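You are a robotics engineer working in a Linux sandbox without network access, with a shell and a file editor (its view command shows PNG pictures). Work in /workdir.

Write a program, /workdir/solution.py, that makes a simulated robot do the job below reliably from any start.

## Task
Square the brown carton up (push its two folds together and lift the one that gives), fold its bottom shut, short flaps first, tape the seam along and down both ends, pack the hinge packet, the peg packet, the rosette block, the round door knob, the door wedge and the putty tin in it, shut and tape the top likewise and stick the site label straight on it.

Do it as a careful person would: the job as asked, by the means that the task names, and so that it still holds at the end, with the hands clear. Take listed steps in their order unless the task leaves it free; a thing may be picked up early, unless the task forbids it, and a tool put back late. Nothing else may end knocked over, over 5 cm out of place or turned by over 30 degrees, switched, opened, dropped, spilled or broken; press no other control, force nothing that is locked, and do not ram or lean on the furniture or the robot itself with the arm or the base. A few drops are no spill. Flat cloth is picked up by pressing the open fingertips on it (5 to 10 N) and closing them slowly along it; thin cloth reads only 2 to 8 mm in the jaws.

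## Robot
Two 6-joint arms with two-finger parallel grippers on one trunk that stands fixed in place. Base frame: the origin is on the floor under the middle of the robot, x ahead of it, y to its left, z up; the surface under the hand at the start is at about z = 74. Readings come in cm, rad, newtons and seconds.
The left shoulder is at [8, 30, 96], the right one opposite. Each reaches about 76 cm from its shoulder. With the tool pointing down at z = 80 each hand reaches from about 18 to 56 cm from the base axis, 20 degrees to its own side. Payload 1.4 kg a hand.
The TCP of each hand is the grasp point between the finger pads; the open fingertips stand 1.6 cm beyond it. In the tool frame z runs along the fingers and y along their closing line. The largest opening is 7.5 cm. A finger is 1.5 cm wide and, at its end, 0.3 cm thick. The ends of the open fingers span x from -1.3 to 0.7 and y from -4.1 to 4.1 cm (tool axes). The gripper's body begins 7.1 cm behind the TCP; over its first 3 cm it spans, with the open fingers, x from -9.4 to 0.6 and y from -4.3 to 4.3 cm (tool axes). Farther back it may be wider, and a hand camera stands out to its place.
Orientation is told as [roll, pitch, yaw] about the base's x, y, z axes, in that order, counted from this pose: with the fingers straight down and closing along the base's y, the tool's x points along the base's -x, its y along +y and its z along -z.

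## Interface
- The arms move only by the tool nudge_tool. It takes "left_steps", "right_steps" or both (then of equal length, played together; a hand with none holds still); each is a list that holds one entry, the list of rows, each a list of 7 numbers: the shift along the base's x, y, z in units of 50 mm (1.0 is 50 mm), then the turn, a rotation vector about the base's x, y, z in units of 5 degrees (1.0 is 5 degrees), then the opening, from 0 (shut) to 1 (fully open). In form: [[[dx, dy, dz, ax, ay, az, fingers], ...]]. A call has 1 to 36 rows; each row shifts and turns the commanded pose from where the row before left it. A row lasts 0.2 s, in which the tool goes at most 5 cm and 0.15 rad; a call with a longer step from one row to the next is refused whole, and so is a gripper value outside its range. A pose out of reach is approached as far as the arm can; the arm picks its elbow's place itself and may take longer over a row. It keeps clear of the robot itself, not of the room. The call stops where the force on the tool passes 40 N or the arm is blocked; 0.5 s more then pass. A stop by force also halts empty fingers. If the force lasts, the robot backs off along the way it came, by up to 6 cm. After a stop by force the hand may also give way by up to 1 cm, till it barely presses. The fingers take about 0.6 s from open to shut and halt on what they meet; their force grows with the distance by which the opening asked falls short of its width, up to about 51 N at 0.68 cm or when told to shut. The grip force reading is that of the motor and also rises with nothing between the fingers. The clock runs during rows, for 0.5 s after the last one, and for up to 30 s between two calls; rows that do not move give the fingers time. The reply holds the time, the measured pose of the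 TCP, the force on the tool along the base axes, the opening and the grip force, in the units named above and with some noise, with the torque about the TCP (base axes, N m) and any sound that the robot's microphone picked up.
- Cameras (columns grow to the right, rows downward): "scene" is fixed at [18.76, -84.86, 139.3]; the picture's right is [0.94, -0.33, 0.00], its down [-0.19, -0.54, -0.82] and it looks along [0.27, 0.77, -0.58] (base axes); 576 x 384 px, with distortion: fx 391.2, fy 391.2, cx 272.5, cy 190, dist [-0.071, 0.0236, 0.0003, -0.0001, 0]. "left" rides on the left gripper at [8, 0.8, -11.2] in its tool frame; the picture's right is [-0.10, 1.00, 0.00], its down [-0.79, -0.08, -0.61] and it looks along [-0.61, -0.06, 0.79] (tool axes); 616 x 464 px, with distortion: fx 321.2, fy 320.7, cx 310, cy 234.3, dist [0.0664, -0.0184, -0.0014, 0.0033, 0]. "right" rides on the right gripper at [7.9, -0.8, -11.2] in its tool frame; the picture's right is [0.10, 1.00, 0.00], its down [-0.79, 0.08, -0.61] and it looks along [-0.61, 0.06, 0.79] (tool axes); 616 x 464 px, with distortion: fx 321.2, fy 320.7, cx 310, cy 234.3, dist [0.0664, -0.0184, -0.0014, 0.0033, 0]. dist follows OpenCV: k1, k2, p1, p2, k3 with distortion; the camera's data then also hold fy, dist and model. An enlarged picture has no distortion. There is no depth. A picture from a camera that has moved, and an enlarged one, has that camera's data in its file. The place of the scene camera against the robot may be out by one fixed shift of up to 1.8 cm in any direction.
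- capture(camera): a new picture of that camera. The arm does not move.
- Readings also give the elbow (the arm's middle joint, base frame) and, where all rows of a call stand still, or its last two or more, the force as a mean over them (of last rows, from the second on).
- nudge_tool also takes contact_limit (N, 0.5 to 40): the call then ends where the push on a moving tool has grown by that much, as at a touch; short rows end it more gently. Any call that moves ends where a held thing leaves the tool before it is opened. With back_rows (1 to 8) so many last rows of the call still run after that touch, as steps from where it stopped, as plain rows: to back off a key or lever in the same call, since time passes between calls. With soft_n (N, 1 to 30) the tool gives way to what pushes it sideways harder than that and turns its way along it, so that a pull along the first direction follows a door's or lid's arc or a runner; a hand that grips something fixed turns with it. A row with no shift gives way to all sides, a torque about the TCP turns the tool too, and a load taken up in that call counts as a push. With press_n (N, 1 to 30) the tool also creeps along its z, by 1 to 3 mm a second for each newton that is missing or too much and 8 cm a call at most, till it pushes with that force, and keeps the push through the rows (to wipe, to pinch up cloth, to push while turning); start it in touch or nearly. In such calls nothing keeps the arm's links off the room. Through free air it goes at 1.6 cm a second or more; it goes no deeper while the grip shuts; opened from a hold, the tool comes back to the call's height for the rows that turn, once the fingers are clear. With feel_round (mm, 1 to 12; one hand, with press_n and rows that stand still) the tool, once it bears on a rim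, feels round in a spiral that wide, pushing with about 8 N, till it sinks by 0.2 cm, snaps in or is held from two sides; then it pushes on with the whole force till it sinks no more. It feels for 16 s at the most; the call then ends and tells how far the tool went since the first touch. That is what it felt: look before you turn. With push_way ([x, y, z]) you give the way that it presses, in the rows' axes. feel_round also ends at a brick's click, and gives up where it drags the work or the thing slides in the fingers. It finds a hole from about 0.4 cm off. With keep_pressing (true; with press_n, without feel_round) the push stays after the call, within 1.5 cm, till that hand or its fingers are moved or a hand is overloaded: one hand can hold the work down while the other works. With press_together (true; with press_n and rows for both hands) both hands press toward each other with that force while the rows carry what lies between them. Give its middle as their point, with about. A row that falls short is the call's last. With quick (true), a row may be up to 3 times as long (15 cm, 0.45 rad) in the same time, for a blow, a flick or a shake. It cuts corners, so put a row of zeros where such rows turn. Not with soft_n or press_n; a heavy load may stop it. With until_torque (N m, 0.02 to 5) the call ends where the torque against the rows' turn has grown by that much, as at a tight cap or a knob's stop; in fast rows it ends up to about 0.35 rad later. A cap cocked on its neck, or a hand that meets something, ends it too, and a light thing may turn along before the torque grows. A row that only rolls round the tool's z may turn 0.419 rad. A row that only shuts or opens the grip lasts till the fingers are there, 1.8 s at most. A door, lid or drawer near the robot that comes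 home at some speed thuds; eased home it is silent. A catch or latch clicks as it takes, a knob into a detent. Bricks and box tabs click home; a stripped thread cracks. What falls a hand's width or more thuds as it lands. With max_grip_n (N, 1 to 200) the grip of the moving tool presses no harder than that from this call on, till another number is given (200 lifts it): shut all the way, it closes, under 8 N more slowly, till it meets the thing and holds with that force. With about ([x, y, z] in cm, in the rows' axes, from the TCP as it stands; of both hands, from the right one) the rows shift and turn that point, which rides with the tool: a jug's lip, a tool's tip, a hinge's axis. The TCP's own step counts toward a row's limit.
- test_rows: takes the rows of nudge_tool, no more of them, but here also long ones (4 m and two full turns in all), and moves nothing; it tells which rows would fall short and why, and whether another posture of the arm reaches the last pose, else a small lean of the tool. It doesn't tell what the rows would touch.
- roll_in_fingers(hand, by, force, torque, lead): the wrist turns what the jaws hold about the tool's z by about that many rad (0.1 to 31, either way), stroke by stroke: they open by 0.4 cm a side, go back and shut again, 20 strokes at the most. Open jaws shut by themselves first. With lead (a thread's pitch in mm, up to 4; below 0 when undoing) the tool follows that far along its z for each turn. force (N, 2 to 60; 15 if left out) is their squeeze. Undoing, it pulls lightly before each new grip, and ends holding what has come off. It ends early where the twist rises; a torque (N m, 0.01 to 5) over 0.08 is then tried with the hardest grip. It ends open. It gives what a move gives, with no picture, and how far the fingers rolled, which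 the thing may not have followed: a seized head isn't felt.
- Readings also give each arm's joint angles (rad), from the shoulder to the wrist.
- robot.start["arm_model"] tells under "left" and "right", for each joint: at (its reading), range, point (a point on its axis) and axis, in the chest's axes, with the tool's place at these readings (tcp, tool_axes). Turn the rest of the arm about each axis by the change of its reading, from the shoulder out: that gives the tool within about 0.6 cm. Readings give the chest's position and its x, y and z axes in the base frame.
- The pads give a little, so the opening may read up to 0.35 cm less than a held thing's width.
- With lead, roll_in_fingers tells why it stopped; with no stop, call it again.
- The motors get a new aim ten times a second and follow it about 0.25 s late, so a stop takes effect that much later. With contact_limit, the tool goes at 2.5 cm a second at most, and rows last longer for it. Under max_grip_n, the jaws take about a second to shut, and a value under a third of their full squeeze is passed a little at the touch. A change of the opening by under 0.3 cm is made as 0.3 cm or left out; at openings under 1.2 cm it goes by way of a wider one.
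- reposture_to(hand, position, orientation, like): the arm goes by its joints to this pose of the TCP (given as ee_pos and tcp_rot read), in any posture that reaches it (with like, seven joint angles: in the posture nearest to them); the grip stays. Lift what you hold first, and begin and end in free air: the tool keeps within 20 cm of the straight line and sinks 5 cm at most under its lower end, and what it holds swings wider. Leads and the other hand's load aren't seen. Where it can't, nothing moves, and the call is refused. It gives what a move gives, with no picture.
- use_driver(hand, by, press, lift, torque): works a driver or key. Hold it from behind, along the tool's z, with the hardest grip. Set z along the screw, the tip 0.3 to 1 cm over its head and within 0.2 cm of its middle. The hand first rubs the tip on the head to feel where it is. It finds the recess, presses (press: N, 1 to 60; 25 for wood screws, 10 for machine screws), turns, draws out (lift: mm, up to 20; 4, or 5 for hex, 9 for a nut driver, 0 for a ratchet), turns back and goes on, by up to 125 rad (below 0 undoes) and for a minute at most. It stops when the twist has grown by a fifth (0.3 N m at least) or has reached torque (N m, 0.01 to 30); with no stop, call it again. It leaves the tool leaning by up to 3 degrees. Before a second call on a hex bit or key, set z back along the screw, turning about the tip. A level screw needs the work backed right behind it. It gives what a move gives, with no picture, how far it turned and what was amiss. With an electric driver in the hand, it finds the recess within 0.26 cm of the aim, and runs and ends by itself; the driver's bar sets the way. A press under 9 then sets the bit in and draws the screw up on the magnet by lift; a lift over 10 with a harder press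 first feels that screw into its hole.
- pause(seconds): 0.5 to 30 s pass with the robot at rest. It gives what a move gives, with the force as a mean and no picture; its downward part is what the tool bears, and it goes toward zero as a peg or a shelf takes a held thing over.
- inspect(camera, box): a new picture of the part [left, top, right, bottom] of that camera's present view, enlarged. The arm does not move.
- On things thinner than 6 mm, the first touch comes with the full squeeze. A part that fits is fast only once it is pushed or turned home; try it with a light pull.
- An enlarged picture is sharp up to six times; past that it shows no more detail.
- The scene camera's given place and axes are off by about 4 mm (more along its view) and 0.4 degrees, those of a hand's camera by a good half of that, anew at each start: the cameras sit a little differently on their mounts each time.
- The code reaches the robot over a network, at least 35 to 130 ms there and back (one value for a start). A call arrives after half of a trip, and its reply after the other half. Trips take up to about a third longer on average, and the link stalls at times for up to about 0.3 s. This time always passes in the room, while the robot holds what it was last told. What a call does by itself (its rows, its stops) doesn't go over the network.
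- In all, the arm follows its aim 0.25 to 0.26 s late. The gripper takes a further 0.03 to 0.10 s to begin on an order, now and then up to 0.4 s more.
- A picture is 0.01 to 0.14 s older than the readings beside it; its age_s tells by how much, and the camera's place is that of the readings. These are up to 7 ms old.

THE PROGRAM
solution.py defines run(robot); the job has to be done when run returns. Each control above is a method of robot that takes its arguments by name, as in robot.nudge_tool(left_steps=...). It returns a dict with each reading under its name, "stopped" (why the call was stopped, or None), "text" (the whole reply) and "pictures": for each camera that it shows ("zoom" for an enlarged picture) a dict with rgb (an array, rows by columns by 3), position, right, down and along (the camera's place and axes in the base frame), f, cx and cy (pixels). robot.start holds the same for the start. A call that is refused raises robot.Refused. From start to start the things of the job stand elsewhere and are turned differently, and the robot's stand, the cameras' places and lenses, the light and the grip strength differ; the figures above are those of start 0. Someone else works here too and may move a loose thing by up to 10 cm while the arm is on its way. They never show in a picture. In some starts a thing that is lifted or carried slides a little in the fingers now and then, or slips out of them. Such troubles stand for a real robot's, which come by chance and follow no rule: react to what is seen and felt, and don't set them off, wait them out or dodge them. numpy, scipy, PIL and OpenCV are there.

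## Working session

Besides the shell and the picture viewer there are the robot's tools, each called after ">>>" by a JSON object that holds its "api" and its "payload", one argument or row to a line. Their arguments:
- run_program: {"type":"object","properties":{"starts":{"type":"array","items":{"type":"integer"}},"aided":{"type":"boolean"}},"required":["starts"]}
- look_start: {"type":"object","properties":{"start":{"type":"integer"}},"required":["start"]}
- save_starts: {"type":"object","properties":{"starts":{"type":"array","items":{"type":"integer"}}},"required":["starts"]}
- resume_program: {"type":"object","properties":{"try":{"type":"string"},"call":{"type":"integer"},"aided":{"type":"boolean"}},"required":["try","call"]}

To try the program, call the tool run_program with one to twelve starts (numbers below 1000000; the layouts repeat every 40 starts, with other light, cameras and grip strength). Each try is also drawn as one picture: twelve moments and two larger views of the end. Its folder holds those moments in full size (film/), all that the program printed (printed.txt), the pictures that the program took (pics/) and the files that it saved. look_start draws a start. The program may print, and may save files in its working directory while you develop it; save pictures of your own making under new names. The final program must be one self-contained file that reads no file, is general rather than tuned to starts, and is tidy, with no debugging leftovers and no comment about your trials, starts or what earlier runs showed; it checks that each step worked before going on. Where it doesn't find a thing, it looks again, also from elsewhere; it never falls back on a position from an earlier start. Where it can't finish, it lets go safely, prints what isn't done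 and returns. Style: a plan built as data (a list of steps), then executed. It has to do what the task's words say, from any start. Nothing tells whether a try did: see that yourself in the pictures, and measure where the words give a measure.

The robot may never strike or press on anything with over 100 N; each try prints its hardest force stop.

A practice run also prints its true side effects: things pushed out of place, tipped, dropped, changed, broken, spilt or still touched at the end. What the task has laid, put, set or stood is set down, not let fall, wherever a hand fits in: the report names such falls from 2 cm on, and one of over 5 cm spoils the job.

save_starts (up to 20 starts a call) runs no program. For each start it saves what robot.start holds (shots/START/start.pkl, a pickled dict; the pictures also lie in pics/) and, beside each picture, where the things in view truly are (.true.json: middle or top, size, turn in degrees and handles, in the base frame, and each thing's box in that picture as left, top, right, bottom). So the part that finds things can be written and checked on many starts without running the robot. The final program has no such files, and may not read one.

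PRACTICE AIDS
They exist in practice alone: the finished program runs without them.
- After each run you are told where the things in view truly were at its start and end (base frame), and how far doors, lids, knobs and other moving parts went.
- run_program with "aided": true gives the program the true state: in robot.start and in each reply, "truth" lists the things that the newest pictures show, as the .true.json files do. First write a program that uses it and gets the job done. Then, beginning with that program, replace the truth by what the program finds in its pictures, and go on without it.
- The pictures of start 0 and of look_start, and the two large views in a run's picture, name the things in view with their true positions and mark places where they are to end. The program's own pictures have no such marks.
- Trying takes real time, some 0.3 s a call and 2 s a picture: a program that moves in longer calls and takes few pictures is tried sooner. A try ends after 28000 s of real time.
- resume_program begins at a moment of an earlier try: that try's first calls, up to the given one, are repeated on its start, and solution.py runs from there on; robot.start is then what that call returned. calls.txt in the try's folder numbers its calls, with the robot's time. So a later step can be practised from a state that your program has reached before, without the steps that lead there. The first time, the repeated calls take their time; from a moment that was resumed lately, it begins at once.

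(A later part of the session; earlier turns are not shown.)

```bash
cd /workdir; ls; ls src dev; wc -l src/* dev/*.py; cat src/a_base.py
```

```text
__pycache__
dev
log.txt
pics
rec.txt
runs
shots
solution.py
src
start0
tmp
dev:
aid.py
b.sh
ba.py
bb.py
c.sh
c1.py
cal_test.py
dry.py
dv.py
e1.py
e10.py
e11.py
e12.py
e13.py
e14.py
e2.py
e3.py
e4.py
e5.py
e6.py
e7.py
e8.py
e9.py
geo.py
l.sh
last.sh
lay.py
lib.py
mk.sh
off.py
p.sh
r.py
s1.py
s2.py
s3.py
s3_old.py
sq.py
sq2.py
t1.py
tn.py
v.sh
x1.py

src:
a_base.py
b_calib.py
   312 src/a_base.py
   203 src/b_calib.py
    70 dev/aid.py
    69 dev/ba.py
    41 dev/bb.py
    27 dev/c1.py
    19 dev/cal_test.py
    52 dev/dry.py
    21 dev/dv.py
    19 dev/e1.py
    19 dev/e10.py
    15 dev/e11.py
    33 dev/e12.py
     8 dev/e13.py
    23 dev/e14.py
    32 dev/e2.py
    25 dev/e3.py
    37 dev/e4.py
    29 dev/e5.py
    31 dev/e6.py
    22 dev/e7.py
     4 dev/e8.py
    19 dev/e9.py
    17 dev/geo.py
    25 dev/lay.py
   452 dev/lib.py
    19 dev/off.py
     7 dev/r.py
    96 dev/s1.py
    39 dev/s2.py
    30 dev/s3.py
    31 dev/s3_old.py
    37 dev/sq.py
    35 dev/sq2.py
    52 dev/t1.py
    23 dev/tn.py
     1 dev/x1.py
  1994 total
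"""Makes up a flat carton, packs it, tapes it shut and labels it, with two arms.

Lengths are in cm, angles in degrees (joint angles in rad), forces in N; all in the base frame.
"""
import cv2
import numpy as np
from scipy.sparse import coo_matrix
from scipy.sparse.csgraph import connected_components
from scipy.spatial.distance import cdist
from scipy.spatial.transform import Rotation

TABLE = 74.0
HANDS = ('left', 'right')
SIDE = {'left': 1.0, 'right': -1.0}
X, Y, Z = np.eye(3)
NONE = np.zeros(3)
DOWN = np.diag([-1.0, 1.0, -1.0])


class Trouble(Exception):
    """A step did not give what it should."""


def require(condition, message):
    if not condition:
        raise Trouble(message)


# ---------------------------------------------------------------- geometry

def vec(*values):
    return np.array(values, float)


def norm(v):
    return np.linalg.norm(v, axis=-1)


def unit(v):
    return np.asarray(v, float) / norm(v)


def sin(degrees):
    return np.sin(np.radians(degrees))


def cos(degrees):
    return np.cos(np.radians(degrees))


def wrap(degrees, period=360):
    return (degrees + period / 2) % period - period / 2


def heading(v):
    return np.degrees(np.arctan2(v[1], v[0]))


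def level(p, z):
    return vec(p[0], p[1], z)


def spin(v):
    """Rotation matrix of a rotation vector."""
    return cv2.Rodrigues(np.asarray(v, float))[0]


def rotvec(R):
    return Rotation.from_matrix(R).as_rotvec()


def turn(axis, degrees):
    return spin(unit(axis) * np.radians(degrees))


def rpy(roll=0.0, pitch=0.0, yaw=0.0):
    """Tool axes, counted from fingers down; a negative pitch points them ahead."""
    return turn(Z, yaw) @ turn(Y, pitch) @ turn(X, roll) @ DOWN


def frame(z, y):
    x = unit(np.cross(y, z))
    return np.column_stack([x, np.cross(unit(z), x), unit(z)])


def tip(p, R):
    """The TCP for fingertips at p."""
    return p - 1.6 * R[:, 2]


# ---------------------------------------------------------------- the arms

LIMITS = np.array([[-2.58, 3.01], [-1.53, 2.05], [0.04, 3.05], [-1.53, 1.53], [0.04, 3.10], [-2.05, 2.05]])
STIFFNESS = vec(80, 80, 80, 11, 10, 10)
SLACK = vec(0.007, 0.020, 0.017, 0.017, 0.013, 0.013)
WRIST = vec(4.4, 0, 16.63)


def chain(hand, q):
    """Tool position and axes, and each joint's point and axis, at the joint angles q."""
    s = SIDE[hand]
    axes = [-s * Z, Y, Y, Y, s * X, s * Z]
    links = [vec(6, 30 * s, 96), 2 * X, 26.4 * Z, vec(24.5, 0, 6.0), -7.4 * Z, NONE]
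    p, R, points, ways = NONE, np.eye(3), [], []
    for link, axis, angle in zip(links, axes, q - vec(0, 0, 1, 1, 1, 0) * np.pi / 2):
        p = p + R @ link
        points.append(p)
        ways.append(R @ axis)
        R = R @ spin(axis * angle)
    R = R @ DOWN
    return p + R @ WRIST, R, np.array(points), np.array(ways)


def joints(hand, p, R):
    """Joint angles for a tool pose, and their least distance from a limit (below 0: out of reach)."""
    s = SIDE[hand]
    w = p - R @ WRIST - vec(6, 30 * s, 96)
    azimuth = np.arctan2(w[1], w[0])
    L = spin(-azimuth * Z) @ R
    side = np.arcsin(np.clip(L[1, 2], -1, 1))
    pitch = (np.arctan2(-L[2, 2], L[0, 2]) + 2.0) % (2 * np.pi) - 2.0
    M = (spin((pitch - np.pi / 2) * Y) @ spin(side * X)).T @ L @ DOWN
    r, h = np.hypot(w[0], w[1]) - 2 - 7.4 * np.cos(pitch), w[2] + 7.4 * np.sin(pitch)
    d, upper, lower = np.hypot(r, h), 26.4, np.hypot(24.5, 6.0)
    bend = np.arccos(np.clip((d * d - upper ** 2 - lower ** 2) / (2 * upper * lower), -1, 1))
    shoulder = np.arctan2(r, h) - np.arctan2(lower * np.sin(bend), upper + lower * np.cos(bend))
    elbow = bend + np.arctan2(6.0, 24.5)
    q = vec(-s * azimuth, shoulder, elbow, pitch - shoulder - elbow + np.pi / 2, np.pi / 2 + s * side,
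            s * np.arctan2(M[1, 0], M[0, 0]))
    return q, min(np.min(q - LIMITS[:, 0]), np.min(LIMITS[:, 1] - q), (upper + lower - d) / 5)


def read_pose(reading, hand):
    return np.array(reading[hand + '_ee_pos']), rpy(*np.degrees(reading[hand + '_tcp_rot']))


class Arm:
    """One arm: where it is meant to be, and the command that brings its soft joints there."""

    def __init__(self, hand, reading):
        self.hand = hand
        self.offset = np.zeros(6)
        self.point = 1.2 * Z
        self.load = (0.0, NONE)
        self.grip = min(1.0, reading[hand + '_opening'] / 7.5)
        self.read(reading)
        self.restart()

    def read(self, reading):
        self.read_at = read_pose(reading, self.hand)
        self.opening = reading[self.hand + '_opening']

    def restart(self):
        """After a stop the robot's command is its present pose."""
        self.sent, self.aim = self.read_at, self.pose()
        self.way, self.bias, self.push = np.zeros(6), np.zeros(6), NONE

    def angles(self):
        return joints(self.hand, *self.read_at)[0] + self.offset

    def pose(self):
        return chain(self.hand, self.angles())[:2]

    def tips(self):
        p, R = self.pose()
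        return p + 1.6 * R[:, 2]

    def levers(self, q, point):
        p, R, points, axes = chain(self.hand, q)
        return np.cross(axes, p + R @ point - points) / 100

    def felt(self):
        """The hand's push on its work, from how far the joints trail their command."""
        q = self.angles()
        lag = joints(self.hand, *self.sent)[0] + self.offset - q - SLACK * self.way
        torque = STIFFNESS * lag - self.levers(q, self.load[1])[:, 2] * self.load[0]
        weight = 1 / (STIFFNESS * SLACK + 0.2)
        return np.linalg.lstsq(self.levers(q, self.point) * weight[:, None], torque * weight, rcond=None)[0]

    def command(self, q, push):
        """The pose to ask for; where a joint meets its limit, the others keep the work point in place."""
        torque = self.levers(q, self.point) @ push + self.levers(q, self.load[1])[:, 2] * self.load[0]
        wish = q - self.offset + SLACK * self.way + self.bias + torque / STIFFNESS
        held = np.clip(wish, LIMITS[:, 0], LIMITS[:, 1])
        if np.any(held != wish):
            levers = self.levers(q, self.point).T
            held[:3] += np.linalg.lstsq(levers[:, :3], levers @ (wish - held), rcond=0.08)[0]
        return chain(self.hand, held)[:2]


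def swing(hand, start, end, lift=0.0):
    """Waypoints from one pose to another, evenly through the joints."""
    q0, q1 = joints(hand, *start)[0], joints(hand, *end)[0]
    count = int(np.abs(q1 - q0).max() / 0.12) + 1
    way = []
    for share in np.arange(1, count + 1) / count:
        p, R = chain(hand, q0 + (q1 - q0) * share)[:2]
        way.append((p + Z * lift * np.sin(np.pi * share), R))
    return way


class Bot:
    """The robot, with its readings and pictures put right by what the survey has found."""

    def __init__(self, robot):
        self.robot = robot
        self.arm = {h: Arm(h, robot.start) for h in HANDS}
        self.left, self.right = self.arm['left'], self.arm['right']
        self.mount = {camera: np.zeros(6) for camera in (*HANDS, 'scene')}
        self.heard = ''
        self.known = {}

    def take(self, reply):
        for arm in self.arm.values():
            arm.read(reply)
        self.heard += ' '.join(line for line in reply['text'].split('\n') if 'heard' in line)
        return reply

    def wait(self, seconds):
        self.take(self.robot.pause(seconds=seconds))

    def send(self, goals, **options):
        """Plays (position, axes, opening) goals for each hand; False if they were cut short."""
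        rows = {h: [] for h in goals}
        last = {h: self.arm[h].sent for h in goals}
        for stage in zip(*goals.values()):
            steps = [(p - last[h][0], rotvec(R @ last[h][1].T)) for h, (p, R, _) in zip(goals, stage)]
            count = max(int(max(norm(shift) / 4.9, norm(angle) / 0.147)) + 1 for shift, angle in steps)
            for h, (shift, angle), (p, R, opening) in zip(goals, steps, stage):
                rows[h] += [np.r_[shift / count / 5, np.degrees(angle) / count / 5, opening].tolist()] * count
                last[h] = (p, R)
        total = len(rows[next(iter(goals))])
        size = int(np.ceil(total / np.ceil(total / 36)))
        for first in range(0, total, size):
            part = {h: rows[h][first:first + size] for h in goals}
            reply = self.take(self.robot.nudge_tool(**{h + '_steps': [part[h]] for h in goals}, **options))
            stopped = reply['stopped'] or 'out of reach' in reply['text']
            for h in goals:
                self.arm[h].grip = part[h][-1][6]
                if stopped:
                    self.arm[h].restart()
            if stopped:
                return False
        for h in goals:
            self.arm[h].sent = last[h]
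        return True

    def move(self, left=None, right=None, step=3.0, turn_step=0.11, rest=0, settle=0, **options):
        """Straight legs through waypoints (position, axes, opening, push); None keeps a value."""
        ways = {h: way for h, way in zip(HANDS, (left, right)) if way is not None}
        goals = {h: [] for h in ways}
        now = {h: (*self.arm[h].aim, self.arm[h].grip, self.arm[h].push) for h in ways}
        q = {h: joints(h, *self.arm[h].aim)[0] for h in ways}
        for k in range(max(len(way) for way in ways.values())):
            given = {h: (*(way[k] if k < len(way) else ()), *[None] * 4) for h, way in ways.items()}
            to = {h: [old if new is None else new for old, new in zip(now[h], given[h])] for h in ways}
            legs = {h: (to[h][0] - now[h][0], rotvec(to[h][1] @ now[h][1].T), to[h][3] - now[h][3]) for h in ways}
            count = max(int(max(norm(shift) / step, norm(angle) / turn_step, norm(push) / 2.5) - 1e-6) + 1
                        for shift, angle, push in legs.values())
            for h, (shift, angle, push) in legs.items():
                arm = self.arm[h]
                for share in np.arange(1, count + 1) / count:
                    ahead = self.solve(h, now[h][0] + shift * share, spin(angle * share) @ now[h][1], to[h][2])
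                    arm.way = np.clip(arm.way + (ahead - q[h]) / 0.002, -1, 1)
                    q[h] = ahead
                    goals[h].append((*arm.command(ahead, now[h][3] + push * share), to[h][2]))
            now = to
        for h in ways:
            goals[h] += goals[h][-1:] * rest
            self.arm[h].aim, self.arm[h].push = tuple(now[h][:2]), now[h][3]
        done = self.send(goals, **options)
        require(done or 'contact_limit' in options, 'a move was stopped')
        for _ in range(settle if done else 0):
            self.settle(ways)
        return done

    def solve(self, hand, p, R, opening):
        q, margin = joints(hand, p, R)
        require(margin > -0.12, f'the {hand} hand cannot reach {np.round(p)}')
        return q

    def settle(self, hands):
        """Takes out what friction has left between the aim and the readings."""
        goals = {}
        for h in hands:
            arm = self.arm[h]
            p, R = arm.pose()
            if norm(p - arm.aim[0]) > 0.12 or norm(rotvec(R @ arm.aim[1].T)) > 0.02:
                q = joints(h, *arm.aim)[0]
                gap = np.clip(q - arm.angles(), -0.05, 0.05)
                off = np.abs(gap) > 0.0015
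                arm.bias = arm.bias + off * gap * np.where(gap * arm.way > 0, 0.9, 0.4)
                arm.way = np.where(off, np.sign(gap), arm.way)
                goals[h] = [(*arm.command(q, arm.push), arm.grip)] * 2
        if goals:
            require(self.send(goals), 'a move was stopped')

    def go(self, hand, *way, **options):
        return self.move(**{hand: way}, **options)

    def both(self, way_of, **options):
        return self.move(*(way_of(h) for h in HANDS), **options)

    def look(self, camera, box=None):
        """A new picture, or an enlarged part of one."""
        if box is None:
            picture = self.robot.capture(camera=camera)['pictures'][camera]
        else:
            picture = self.robot.inspect(camera=camera, box=[int(v) for v in box])['pictures']['zoom']
        view = View(camera, picture, self.arm)
        view.correct(self.arm[camera].offset if camera in HANDS else None, self.mount[camera])
        return view
```

```bash
cd /workdir; cat src/b_calib.py; cat dev/aid.py; cat dev/b.sh; cat dev/off.py; cat dev/x1.py
```

```text
# ---------------------------------------------------------------- pictures

FINGER_OUTLINE = np.array([(0, 464), (40, 340), (200, 170), (245, 170), (250, 335), (375, 335), (375, 160),
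                           (425, 160), (616, 330), (616, 464)])


class View:
    """A picture with the place and axes of its camera."""

    def __init__(self, camera, picture, arms):
        self.camera, self.rgb = camera, np.ascontiguousarray(picture['rgb'])
        self.lens = np.array([[picture['f'], 0, picture['cx']], [0, picture.get('fy', picture['f']), picture['cy']],
                              [0, 0, 1.0]])
        self.distortion = np.array(picture.get('dist', np.zeros(5)), float)
        axes = np.column_stack([picture[k] for k in ('right', 'down', 'along')])
        self.given = (np.array(picture['position'], float), Rotation.from_matrix(axes).as_matrix())
        self.eye, self.axes = self.given
        self.read = joints(camera, *arms[camera].read_at)[0] if camera in HANDS else None
        self.arms = {h: (arm.angles(), arm.opening) for h, arm in arms.items()}
        self.free = np.full(self.rgb.shape[:2], 255, np.uint8)
        if camera in HANDS:
            cv2.fillPoly(self.free, [FINGER_OUTLINE], 0)

    def correct(self, offset, mount):
        """Sets the camera right; returns how it shifts and turns with each joint's offset and with its mount."""
        eye, axes = self.given
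        by_joints = np.zeros((6, 6))
        if self.camera in HANDS:
            p0, R0 = chain(self.camera, self.read)[:2]
            p, R, points, ways = chain(self.camera, self.read + offset)
            eye, axes = p + R @ R0.T @ (eye - p0), R @ R0.T @ axes
            by_joints = np.vstack([np.cross(ways, eye - points).T, ways.T])
        base = axes if self.camera in HANDS else np.eye(3)
        self.eye, self.axes = eye + base @ mount[:3], spin(base @ mount[3:]) @ axes
        return np.hstack([by_joints, np.kron(np.eye(2), base)])

    def project(self, points):
        d = (np.asarray(points, float) - self.eye) @ self.axes
        depth = np.where(d[..., 2] > 0.5, d[..., 2], np.nan)
        x, y = d[..., 0] / depth, d[..., 1] / depth
        k1, k2, p1, p2, _ = self.distortion
        r = np.where(x * x + y * y < 2.0, x * x + y * y, np.nan)
        gain = 1 + r * (k1 + r * k2)
        x, y = x * gain + 2 * p1 * x * y + p2 * (r + 2 * x * x), y * gain + p1 * (r + 2 * y * y) + 2 * p2 * x * y
        return np.stack([self.lens[0, 0] * x + self.lens[0, 2], self.lens[1, 1] * y + self.lens[1, 2]], -1)

    def sample(self, image, points):
        """The image's values at a two-dimensional array of points; 0 outside the picture."""
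        pixels = np.nan_to_num(self.project(points), nan=-9).astype(np.float32)
        return cv2.remap(image, pixels[..., 0], pixels[..., 1], cv2.INTER_LINEAR)


def sheet(xs, ys, z):
    """A level grid of points; rows run along x."""
    return np.stack(np.broadcast_arrays(xs[:, None], ys[None, :], float(z)), -1)


# ---------------------------------------------------------------- calibration

def features(view, cell=0.1):
    """Distinct spots of a picture, described as they look from straight above."""
    grid = sheet(np.arange(20, 90, cell), np.arange(-65, 70, cell), TABLE + 1.5)
    image = view.sample(cv2.cvtColor(view.rgb, cv2.COLOR_RGB2GRAY), grid)
    valid = cv2.erode((view.sample(view.free, grid) > 250).astype(np.uint8), np.ones((9, 9), np.uint8))
    left, top, width, height = cv2.boundingRect(valid)
    part = np.s_[top:top + height, left:left + width]
    spots, looks = cv2.SIFT_create(1500, contrastThreshold=0.015).detectAndCompute(image[part], valid[part])
    if len(spots) < 2:
        return None
    places = grid[top, left] + np.array([s.pt for s in spots]) @ np.array([Y, X]) * cell
    rays = (places - view.eye) @ view.axes
    return dict(places=places, looks=looks, rays=rays[:, :2] / rays[:, 2:], angles=np.array([s.angle for s in spots]))


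def matches(a, b):
    """Index pairs of the spots that two pictures share."""
    cost = (a['looks'] ** 2).sum(1)[:, None] + (b['looks'] ** 2).sum(1) - 2 * a['looks'] @ b['looks'].T
    cost[np.abs(wrap(a['angles'][:, None] - b['angles'])) > 25] = 1e6
    cost[cdist(a['places'], b['places']) > 9] = 1e6
    two = np.argpartition(cost, 1, axis=1)[:, :2]
    i, j = np.arange(len(two)), two[:, 0]
    good = (cost[i, j] < 0.6 * cost[i, two[:, 1]]) & (cost[i, j] < 260 ** 2) & (cost.argmin(0)[j] == i)
    pairs = np.column_stack([i, j])[good]
    if len(pairs) >= 8:
        _, fits = cv2.findHomography(a['places'][pairs[:, 0], :2], b['places'][pairs[:, 1], :2], cv2.RANSAC, 1.2)
        if fits is not None and fits.sum() >= 8:
            return pairs[fits.ravel() > 0]
    return pairs[:0]


def tracks(views):
    """For each sighting of a spot that several pictures share: picture, spot, ray and first guess of its place."""
    found = [(k, f) for k, f in enumerate(map(features, views)) if f]
    starts = np.cumsum([0] + [len(f['rays']) for _, f in found])
    links = np.vstack([matches(found[a][1], found[b][1]) + starts[[a, b]] for a in range(len(found)) for b in range(a)])
    spot = connected_components(coo_matrix((np.ones(len(links)), links.T), (starts[-1],) * 2), directed=False)[1]
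    picture = np.repeat([k for k, _ in found], np.diff(starts))
    count = np.bincount(spot)
    once = np.bincount(np.unique(spot * len(views) + picture) // len(views)) == count
    use = ((count > 1) & once)[spot]
    rays, places = (np.vstack([f[key] for _, f in found])[use] for key in ('rays', 'places'))
    return picture[use], np.unique(spot[use], return_inverse=True)[1], rays, places


def summed(index, values):
    total = np.zeros((index.max() + 1, *values.shape[1:]))
    np.add.at(total, index, values)
    return total


def adjust(views):
    """The joints' offsets and the cameras' mounts with which all pictures agree best (bundle adjustment).

    Each hand picture also gets a little play of its own; the spots that lie on the table set the level.
    """
    picture, spot, rays, places = tracks(views)
    cameras = (*HANDS, 'scene')
    slots = np.array([12 * cameras.index(view.camera) for view in views])
    spread = np.r_[np.tile(np.r_[OFFSET_SPREAD, [0.15] * 3, [0.003] * 3], 2), [0.01] * 6, [1.2] * 3, [0.012] * 3,
                   np.tile([0.05] * 3 + [0.0025] * 3, len(views))]
    points = summed(spot, places) / np.bincount(spot)[:, None]
    x = np.zeros(len(spread))
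    play = x[36:].reshape(-1, 6)
    for round_ in range(30):
        moves = np.zeros((len(views), 6, len(x)))
        for k, (view, slot) in enumerate(zip(views, slots)):
            moves[k, :, slot:slot + 12] = view.correct(x[slot:slot + 6], x[slot + 6:slot + 12] + play[k])
            moves[k, :, 36 + 6 * k:42 + 6 * k] = moves[k, :, slot + 6:slot + 12] * (view.camera in HANDS)
        eyes, axes = np.array([v.eye for v in views])[picture], np.array([v.axes for v in views])[picture]
        scale = np.where(slots[picture] < 24, 320.0, 600.0)[:, None]
        away = points[spot] - eyes
        seen = np.einsum('kij,ki->kj', axes, away)
        miss = (seen[:, :2] / seen[:, 2:] - rays) * scale
        weight = 1 / (1 + (norm(miss) / max(0.8, 20 * 0.7 ** round_)) ** 2)
        by_point = axes.transpose(0, 2, 1)[:, :2] - (seen[:, :2] / seen[:, 2:])[:, :, None] * axes[:, None, :, 2]
        by_point *= (scale / seen[:, 2:])[:, :, None]
        by_x = np.concatenate([-by_point, np.cross(by_point, away[:, None])], 2) @ moves[picture]
        weighted = (by_point * weight[:, None, None]).transpose(0, 2, 1)
        firm, pull, mixed = (summed(spot, weighted @ m) for m in (by_point, miss[:, :, None], by_x))
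        height = points[:, 2] - TABLE
        on_table = (round_ > 17) * TH * np.exp(-(height / 0.25) ** 2)
        firm[:, 2, 2] += on_table + max(1e-4, 0.3 * 0.5 ** round_)
        pull[:, 2, 0] += on_table * height
        give = np.linalg.inv(firm + 1e-5 * np.eye(3))
        root = np.repeat(np.sqrt(weight), 2)
        flat, shared = by_x.reshape(-1, len(x)) * root[:, None], mixed.reshape(-1, len(x)).T
        normal = flat.T @ flat - shared @ (give @ mixed).reshape(-1, len(x)) + np.diag(spread ** -2)
        slope = flat.T @ (miss.ravel() * root) - shared @ (give @ pull).ravel() + x * spread ** -2
        change = -np.linalg.solve(normal, slope)
        points -= (give @ (pull + (mixed @ change)[..., None]))[..., 0]
        x += change
    agreeing = np.bincount(slots[picture][norm(miss) < 1.5] // 12, minlength=3)
    return dict(zip(cameras, x[:36].reshape(3, 2, 6))), dict(zip(cameras, agreeing)), points


OFFSET_SPREAD = np.radians([1.5, 1.0, 1.0, 3.0, 2.0, 2.0])
SURVEY = [(25, 30, 65, 70, 105, 35), (25, -10, 100, 70, 85, 75), (-25, 15, 115, 65, 45, 95), (10, 10, 125, 10, 55, 75),
          (25, 35, 85, 70, 125, -65), (-20, 25, 60, 75, 85, -90), (20, 20, 75, 75, 75, -70),
          (25, -15, 120, 55, 80, -95), (-20, -5, 125, 40, 90, -45)]
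REST = (-25, -15, 115, 65, 90, -20)


def posture(hand, degrees):
    return chain(hand, np.radians(degrees))[:2]


def to_posture(bot, degrees, opening=1.0):
    bot.both(lambda h: [(*pose, opening) for pose in swing(h, bot.arm[h].aim, posture(h, degrees), 3)],
             step=4.5, turn_step=0.14, rest=1)


def close_up(bot, centre, reach):
    """The scene camera's enlarged picture of what lies within reach of a point."""
    whole = bot.known['whole scene']
    size = np.array(whole.rgb.shape[1::-1])
    half = np.minimum(whole.lens[0, 0] * reach / norm(centre - whole.eye) * size / size[1], size / 2)
    middle = np.clip(np.nan_to_num(whole.project(centre)), half, size - half)
    return bot.look('scene', [*(middle - half), *(middle + half)])


def calibrate(bot):
    """Looks over the table from many postures and finds from the pictures what the readings are off by."""
    views = []
    to_posture(bot, REST)
    bot.known['whole scene'] = bot.look('scene')
    views += [close_up(bot, vec(50, y, TABLE), 19) for y in (36, 5, -30)]
    for degrees in SURVEY:
        to_posture(bot, degrees)
        views += [bot.look(h) for h in HANDS]
    found, agreeing, points = adjust(views)
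    require(min(agreeing[h] for h in HANDS) > 150, 'the pictures of the table do not fit together')
    for camera, (offset, mount) in found.items():
        bot.mount[camera] = mount
        if camera in HANDS:
            bot.arm[camera].offset = offset
            bot.arm[camera].aim = bot.arm[camera].pose()
    bot.known['whole scene'].correct(None, bot.mount['scene'])
    bot.known['survey'] = views + [bot.known['whole scene']]
    note('calib', agreeing, *(np.degrees(found[h][0]) for h in HANDS), found['scene'][1], 'z', np.median(points[np.abs(points[:, 2] - TABLE) < .6, 2]).round(2))
    to_posture(bot, REST)
TH=10


# ================================================================ DEV ONLY
import builtins, copy, glob, pickle, time, traceback
np.set_printoptions(precision=2, suppress=True, linewidth=170, legacy='1.25')
DRY = globals().get('DRY', False)
LOG = open('log.txt', 'w')
def note(*a):
    builtins.print(*[round(float(v), 2) if isinstance(v, (float, np.floating)) else v for v in a], file=LOG, flush=True)
class Proxy:
    def __init__(s, robot):
        s.robot, s.start, s.Refused = robot, robot.start, robot.Refused
        s.truth, s.fresh, s.calls, s.last, s.t, s.reply = {}, {}, 0, 0, robot.start['t'], robot.start
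        s.take(robot.start)
    def take(s, r):
        if r.get('truth'):
            s.fresh = {t['name']: t for t in r['truth']}; s.truth.update(s.fresh)
        if 'left_ee_pos' in r:
            s.t, s.last, s.reply = r['t'], s.calls, r
            odd = [l for l in r['text'].split('\n') if l and not l.startswith(('t:', 'left_', 'right_', 'chest', 'stops so far', 'left joints allow', 'right joints allow'))]
            if odd: note('   !! t=%.0f' % s.t, ' | '.join(odd)[:240], '||', r['stopped'] or '')
        return r
    def __getattr__(s, name):
        def call(**k):
            s.calls += 1
            return s.take(getattr(s.robot, name)(**k))
        return call
VIEWS = []
class DevBot(Bot):
    def look(b, camera, box=None):
        v = Bot.look(b, camera, box)
        v.truth, v.t, v.tag, v.sum = b.robot.fresh, b.robot.t, b.known.get('tag'), int(v.rgb.sum())
        VIEWS.append(v)
        return v
    def solve(b, hand, p, R, opening):
        if DRY: DRY(b, hand, p, R, opening)
        return Bot.solve(b, hand, p, R, opening) if not DRY else joints(hand, p, R)[0]
def show(b, tag='', hands=HANDS):
    for h in hands:
        a = b.arm[h]; p, R = a.pose(); r = b.robot.reply
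        note(f"[{tag}] t={b.robot.t:.0f} {h[0]} p={p.round(1)} dp={(p - a.aim[0]).round(1)} dR={np.degrees(rotvec(R @ a.aim[1].T)).round(0)} P={a.felt().round(1)} op={a.opening} gf={r[h + '_gripper_force']}")
def light(v):
    w = copy.copy(v); w.rgb = w.free = None; w.shape = v.rgb.shape if v.rgb is not None else v.shape
    return w.__dict__
def dev_play(robot, plan):
    P = Proxy(robot); b = DevBot(P); first = 0; snaps = {}
    if P.t > .2:
        found = [(abs(t - P.t) + sum(norm(v['at'][h] - b.arm[h].read_at[0]) for h in HANDS), -i, t, f)
                 for i, f in enumerate(sorted(glob.glob('/workdir/runs/*/index.pkl'))) for t, v in pickle.load(open(f, 'rb')).items()]
        gap, _, t, f = min(found); S = pickle.load(open(f.replace('index', 'state'), 'rb'))[t]
        note('resumed', f, t, gap, S['name'])
        for h in HANDS: b.arm[h].__dict__.update(S['arms'][h])
        b.mount, b.known, first, P.calls, P.truth = S['mount'], S['known'], S['k'] + 1, S['call'], {**S['truth'], **P.truth}
        w = View.__new__(View); w.__dict__.update(b.known['whole scene']); w.rgb = np.zeros(w.shape, np.uint8); b.known['whole scene'] = w
        first = globals().get('FIRST', first)
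    try:
        for k, (step, *args) in list(enumerate(plan))[first:]:
            b.known['tag'] = step.__name__; t0 = time.process_time()
            step(b, *args)
            note(f'== {k} {step.__name__} t={P.t:.1f} call={P.last} cpu={time.process_time() - t0:.0f}')
            if DRY: DRY(b, None, step.__name__); continue
            known = {n: light(v) if n == 'whole scene' else v for n, v in b.known.items() if n != 'survey'}
            snaps[P.t] = copy.deepcopy(dict(at={h: b.arm[h].read_at[0] for h in HANDS}, arms={h: b.arm[h].__dict__ for h in HANDS}, mount=b.mount, known=known, k=k, name=step.__name__, call=P.last, truth=P.truth))
    except Exception as e:
        note('FAILED in', k, step.__name__, 't=%.0f' % P.t, repr(e), '' if isinstance(e, Trouble) else traceback.format_exc()[-600:], '|', ' < '.join(f'{f.name}:{f.lineno}' for f in traceback.extract_tb(e.__traceback__)[:0:-1]))
        if DRY: builtins.print('FAILED in', step.__name__, traceback.format_exc()[-700:] if not isinstance(e, Trouble) else e)
        else: show(b, 'fail'); b.look('scene')
    if not DRY:
        pickle.dump(snaps, open('state.pkl', 'wb')); pickle.dump({t: dict(at=v['at']) for t, v in snaps.items()}, open('index.pkl', 'wb'))
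        pickle.dump(dict(views=[light(v) for v in VIEWS], truth=P.truth, offset={h: b.arm[h].offset for h in HANDS}), open('views.pkl', 'wb'))
#!/bin/bash
cd /workdir; cat src/*.py dev/aid.py "$@" > solution.py; python3 -m py_compile solution.py
"""offline: from off import *  -> all of src + views(run)"""
import sys,glob,pickle,os,json,time,numpy as np
np.set_printoptions(precision=2,suppress=True,linewidth=170,legacy='1.25')
exec(''.join(open(f).read() for f in sorted(glob.glob('/workdir/src/*.py'))))
def note(*a): print(*a)
def views(run,pick=lambda v:True):
    d=f'/workdir/runs/{run}'; D=pickle.load(open(d+'/views.pkl','rb'))
    if not os.path.exists(d+'/sums.pkl'): pickle.dump({int(cv2.imread(f).sum()):f for f in glob.glob(d+'/pics/*.png')},open(d+'/sums.pkl','wb'))
    S=pickle.load(open(d+'/sums.pkl','rb')); out=[]
    for w in D['views']:
        v=View.__new__(View); v.__dict__.update(w)
        if not pick(v) or v.sum not in S: continue
        v.file=S[v.sum]; v.rgb=cv2.imread(v.file)[...,::-1].copy(); v.free=np.full(v.rgb.shape[:2],255,np.uint8)
        if v.camera in HANDS: cv2.fillPoly(v.free,[FINGER_OUTLINE],0)
        out.append(v)
    return out,D
def mont(ims,cols,width,f='/workdir/tmp/m.png'):
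    ims=[cv2.resize(i if i.ndim==3 else cv2.cvtColor(i,cv2.COLOR_GRAY2RGB),(width,int(width*ims[0].shape[0]/ims[0].shape[1])),interpolation=cv2.INTER_AREA) for i in ims]; ims+=[ims[0]*0]*(-len(ims)%cols)
    cv2.imwrite(f,np.vstack([np.hstack(ims[i:i+cols]) for i in range(0,len(ims),cols)])[...,::-1])
def run(robot): dev_play(robot, [(calibrate,)])
```

```bash
cd /workdir; grep -n "^def \|^class " dev/lib.py; sed -n '/^def against/,$p' dev/lib.py | head -190
```

```text
6:def print(*a):
20:def vec(*a):
24:def unit(v):
29:def turn(axis, deg):
33:def rpy(roll=0.0, pitch=0.0, yaw=0.0):
37:def frame(z, y):
43:def rotvec(R):
50:def joints(hand, p, R):
76:class Bot:
241:def cam_pose(target, direction, dist, up_yaw=0.0):
251:def project(pic, pts):
265:def rays(pic, px):
272:def on_level(pic, px, z):
277:def unwarp(pic, origin, du, dv, nu, nv, img=None):
283:def carton_state(b, tag='', cams=('scene',)):
296:def chain(hand, q):
311:def tip(p, R):
315:def tipof(b, h, side=0.0):
320:def flat_frame(b):
327:def theta(b):
336:def gun_frame(T, phi):
342:def watch(target, direction, dist):
350:def spot(b, cam, point, half=60):
361:def true_carton(b, cams=('scene',), say=''):
397:def finger_edges():
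405:def against(edge, way, R, depth):
414:def true_box(b, cams=('scene',), say=''):
426:def play(robot, plan, first=0):
447:def swing(h, start, end, lift=0.0):
def against(edge, way, R, depth):
    """TCP position at which the shut fingers, depth below a level edge, touch it from the side opposite to way."""
    pts = finger_edges() @ R.T
    level = pts[:, 2].min() + depth
    reach = (pts[pts[:, 2] <= level] @ way).max()
    along = np.cross(Z, way)
    return edge - Z * level - way * reach - along * (1.2 * R[:, 2] @ along)


def true_box(b, cams=('scene',), say=''):
    """Middle, long direction (to the left wall), short direction (to the back wall) of the carton."""
    if DRY:
        return b.memo.get('box', (vec(42, 3, 87.6), turn(Z, 5) @ Y, turn(Z, -14) @ X))
    m, C = true_carton(b, cams)
    sk = np.radians(90 - b.memo['theta'])
    a, s = C[:, 1], C @ vec(0, -np.sin(sk), np.cos(sk))
    if say:
        print(f'<{say}> m={m} a={np.degrees(np.arctan2(a[1], a[0])):.0f}/{a[2]:.2f} s={np.degrees(np.arctan2(s[1], s[0])):.0f}/{s[2]:.2f} th={b.memo["theta"]:.0f} ' + ' '.join(''.join(w[0] for w in n.split()[2:]) + f"={t['now']:.0f}" for n, t in sorted(b.seen.items()) if 'flap' in n))
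    return m, a, s


def play(robot, plan, first=0):
    b = Bot(robot)
    if b.r['t'] > 0.2:
        first = b.memo.get("step", first - 1) + 1
    else:
        first = 0
    for k, (step, *args) in list(enumerate(plan))[first:]:
        b.memo['step'] = k
        step(b, *args)
        print(f'== {k} {step.__name__} done at t={b.r["t"]:.1f}')
        if DRY and WORST:
            w, g = min(WORST, key=lambda w: w[0]), min(w[1] for w in WORST)
            if w[0] < 0.1 or g < 7.5:
                builtins.print(f'{step.__name__}: margin {w[0]} {w[2]} {w[3]} {w[4]} body gap {g}')
            WORST.clear()
            a, c = min(GAPS, key=lambda g: g[0][0]), min(GAPS, key=lambda g: g[1][0])
            if a[0][0] < 2.5 or c[1][0] < 1:
                builtins.print(f'{step.__name__}: hands {a[0]} | commanded {c[1]}')
            GAPS.clear()


def swing(h, start, end, lift=0.0):
    """Waypoints from one pose to another, evenly through the joints."""
    q0, q1 = joints(h, *start)[0], joints(h, *end)[0]
    n = int(np.abs(q1 - q0).max() / 0.12) + 1
    way = [chain(h, q0 + (q1 - q0) * i / n)[:2] for i in range(1, n + 1)]
    return [(p + Z * lift * np.sin(np.pi * (i + 1) / n), R) for i, (p, R) in enumerate(way)]
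```

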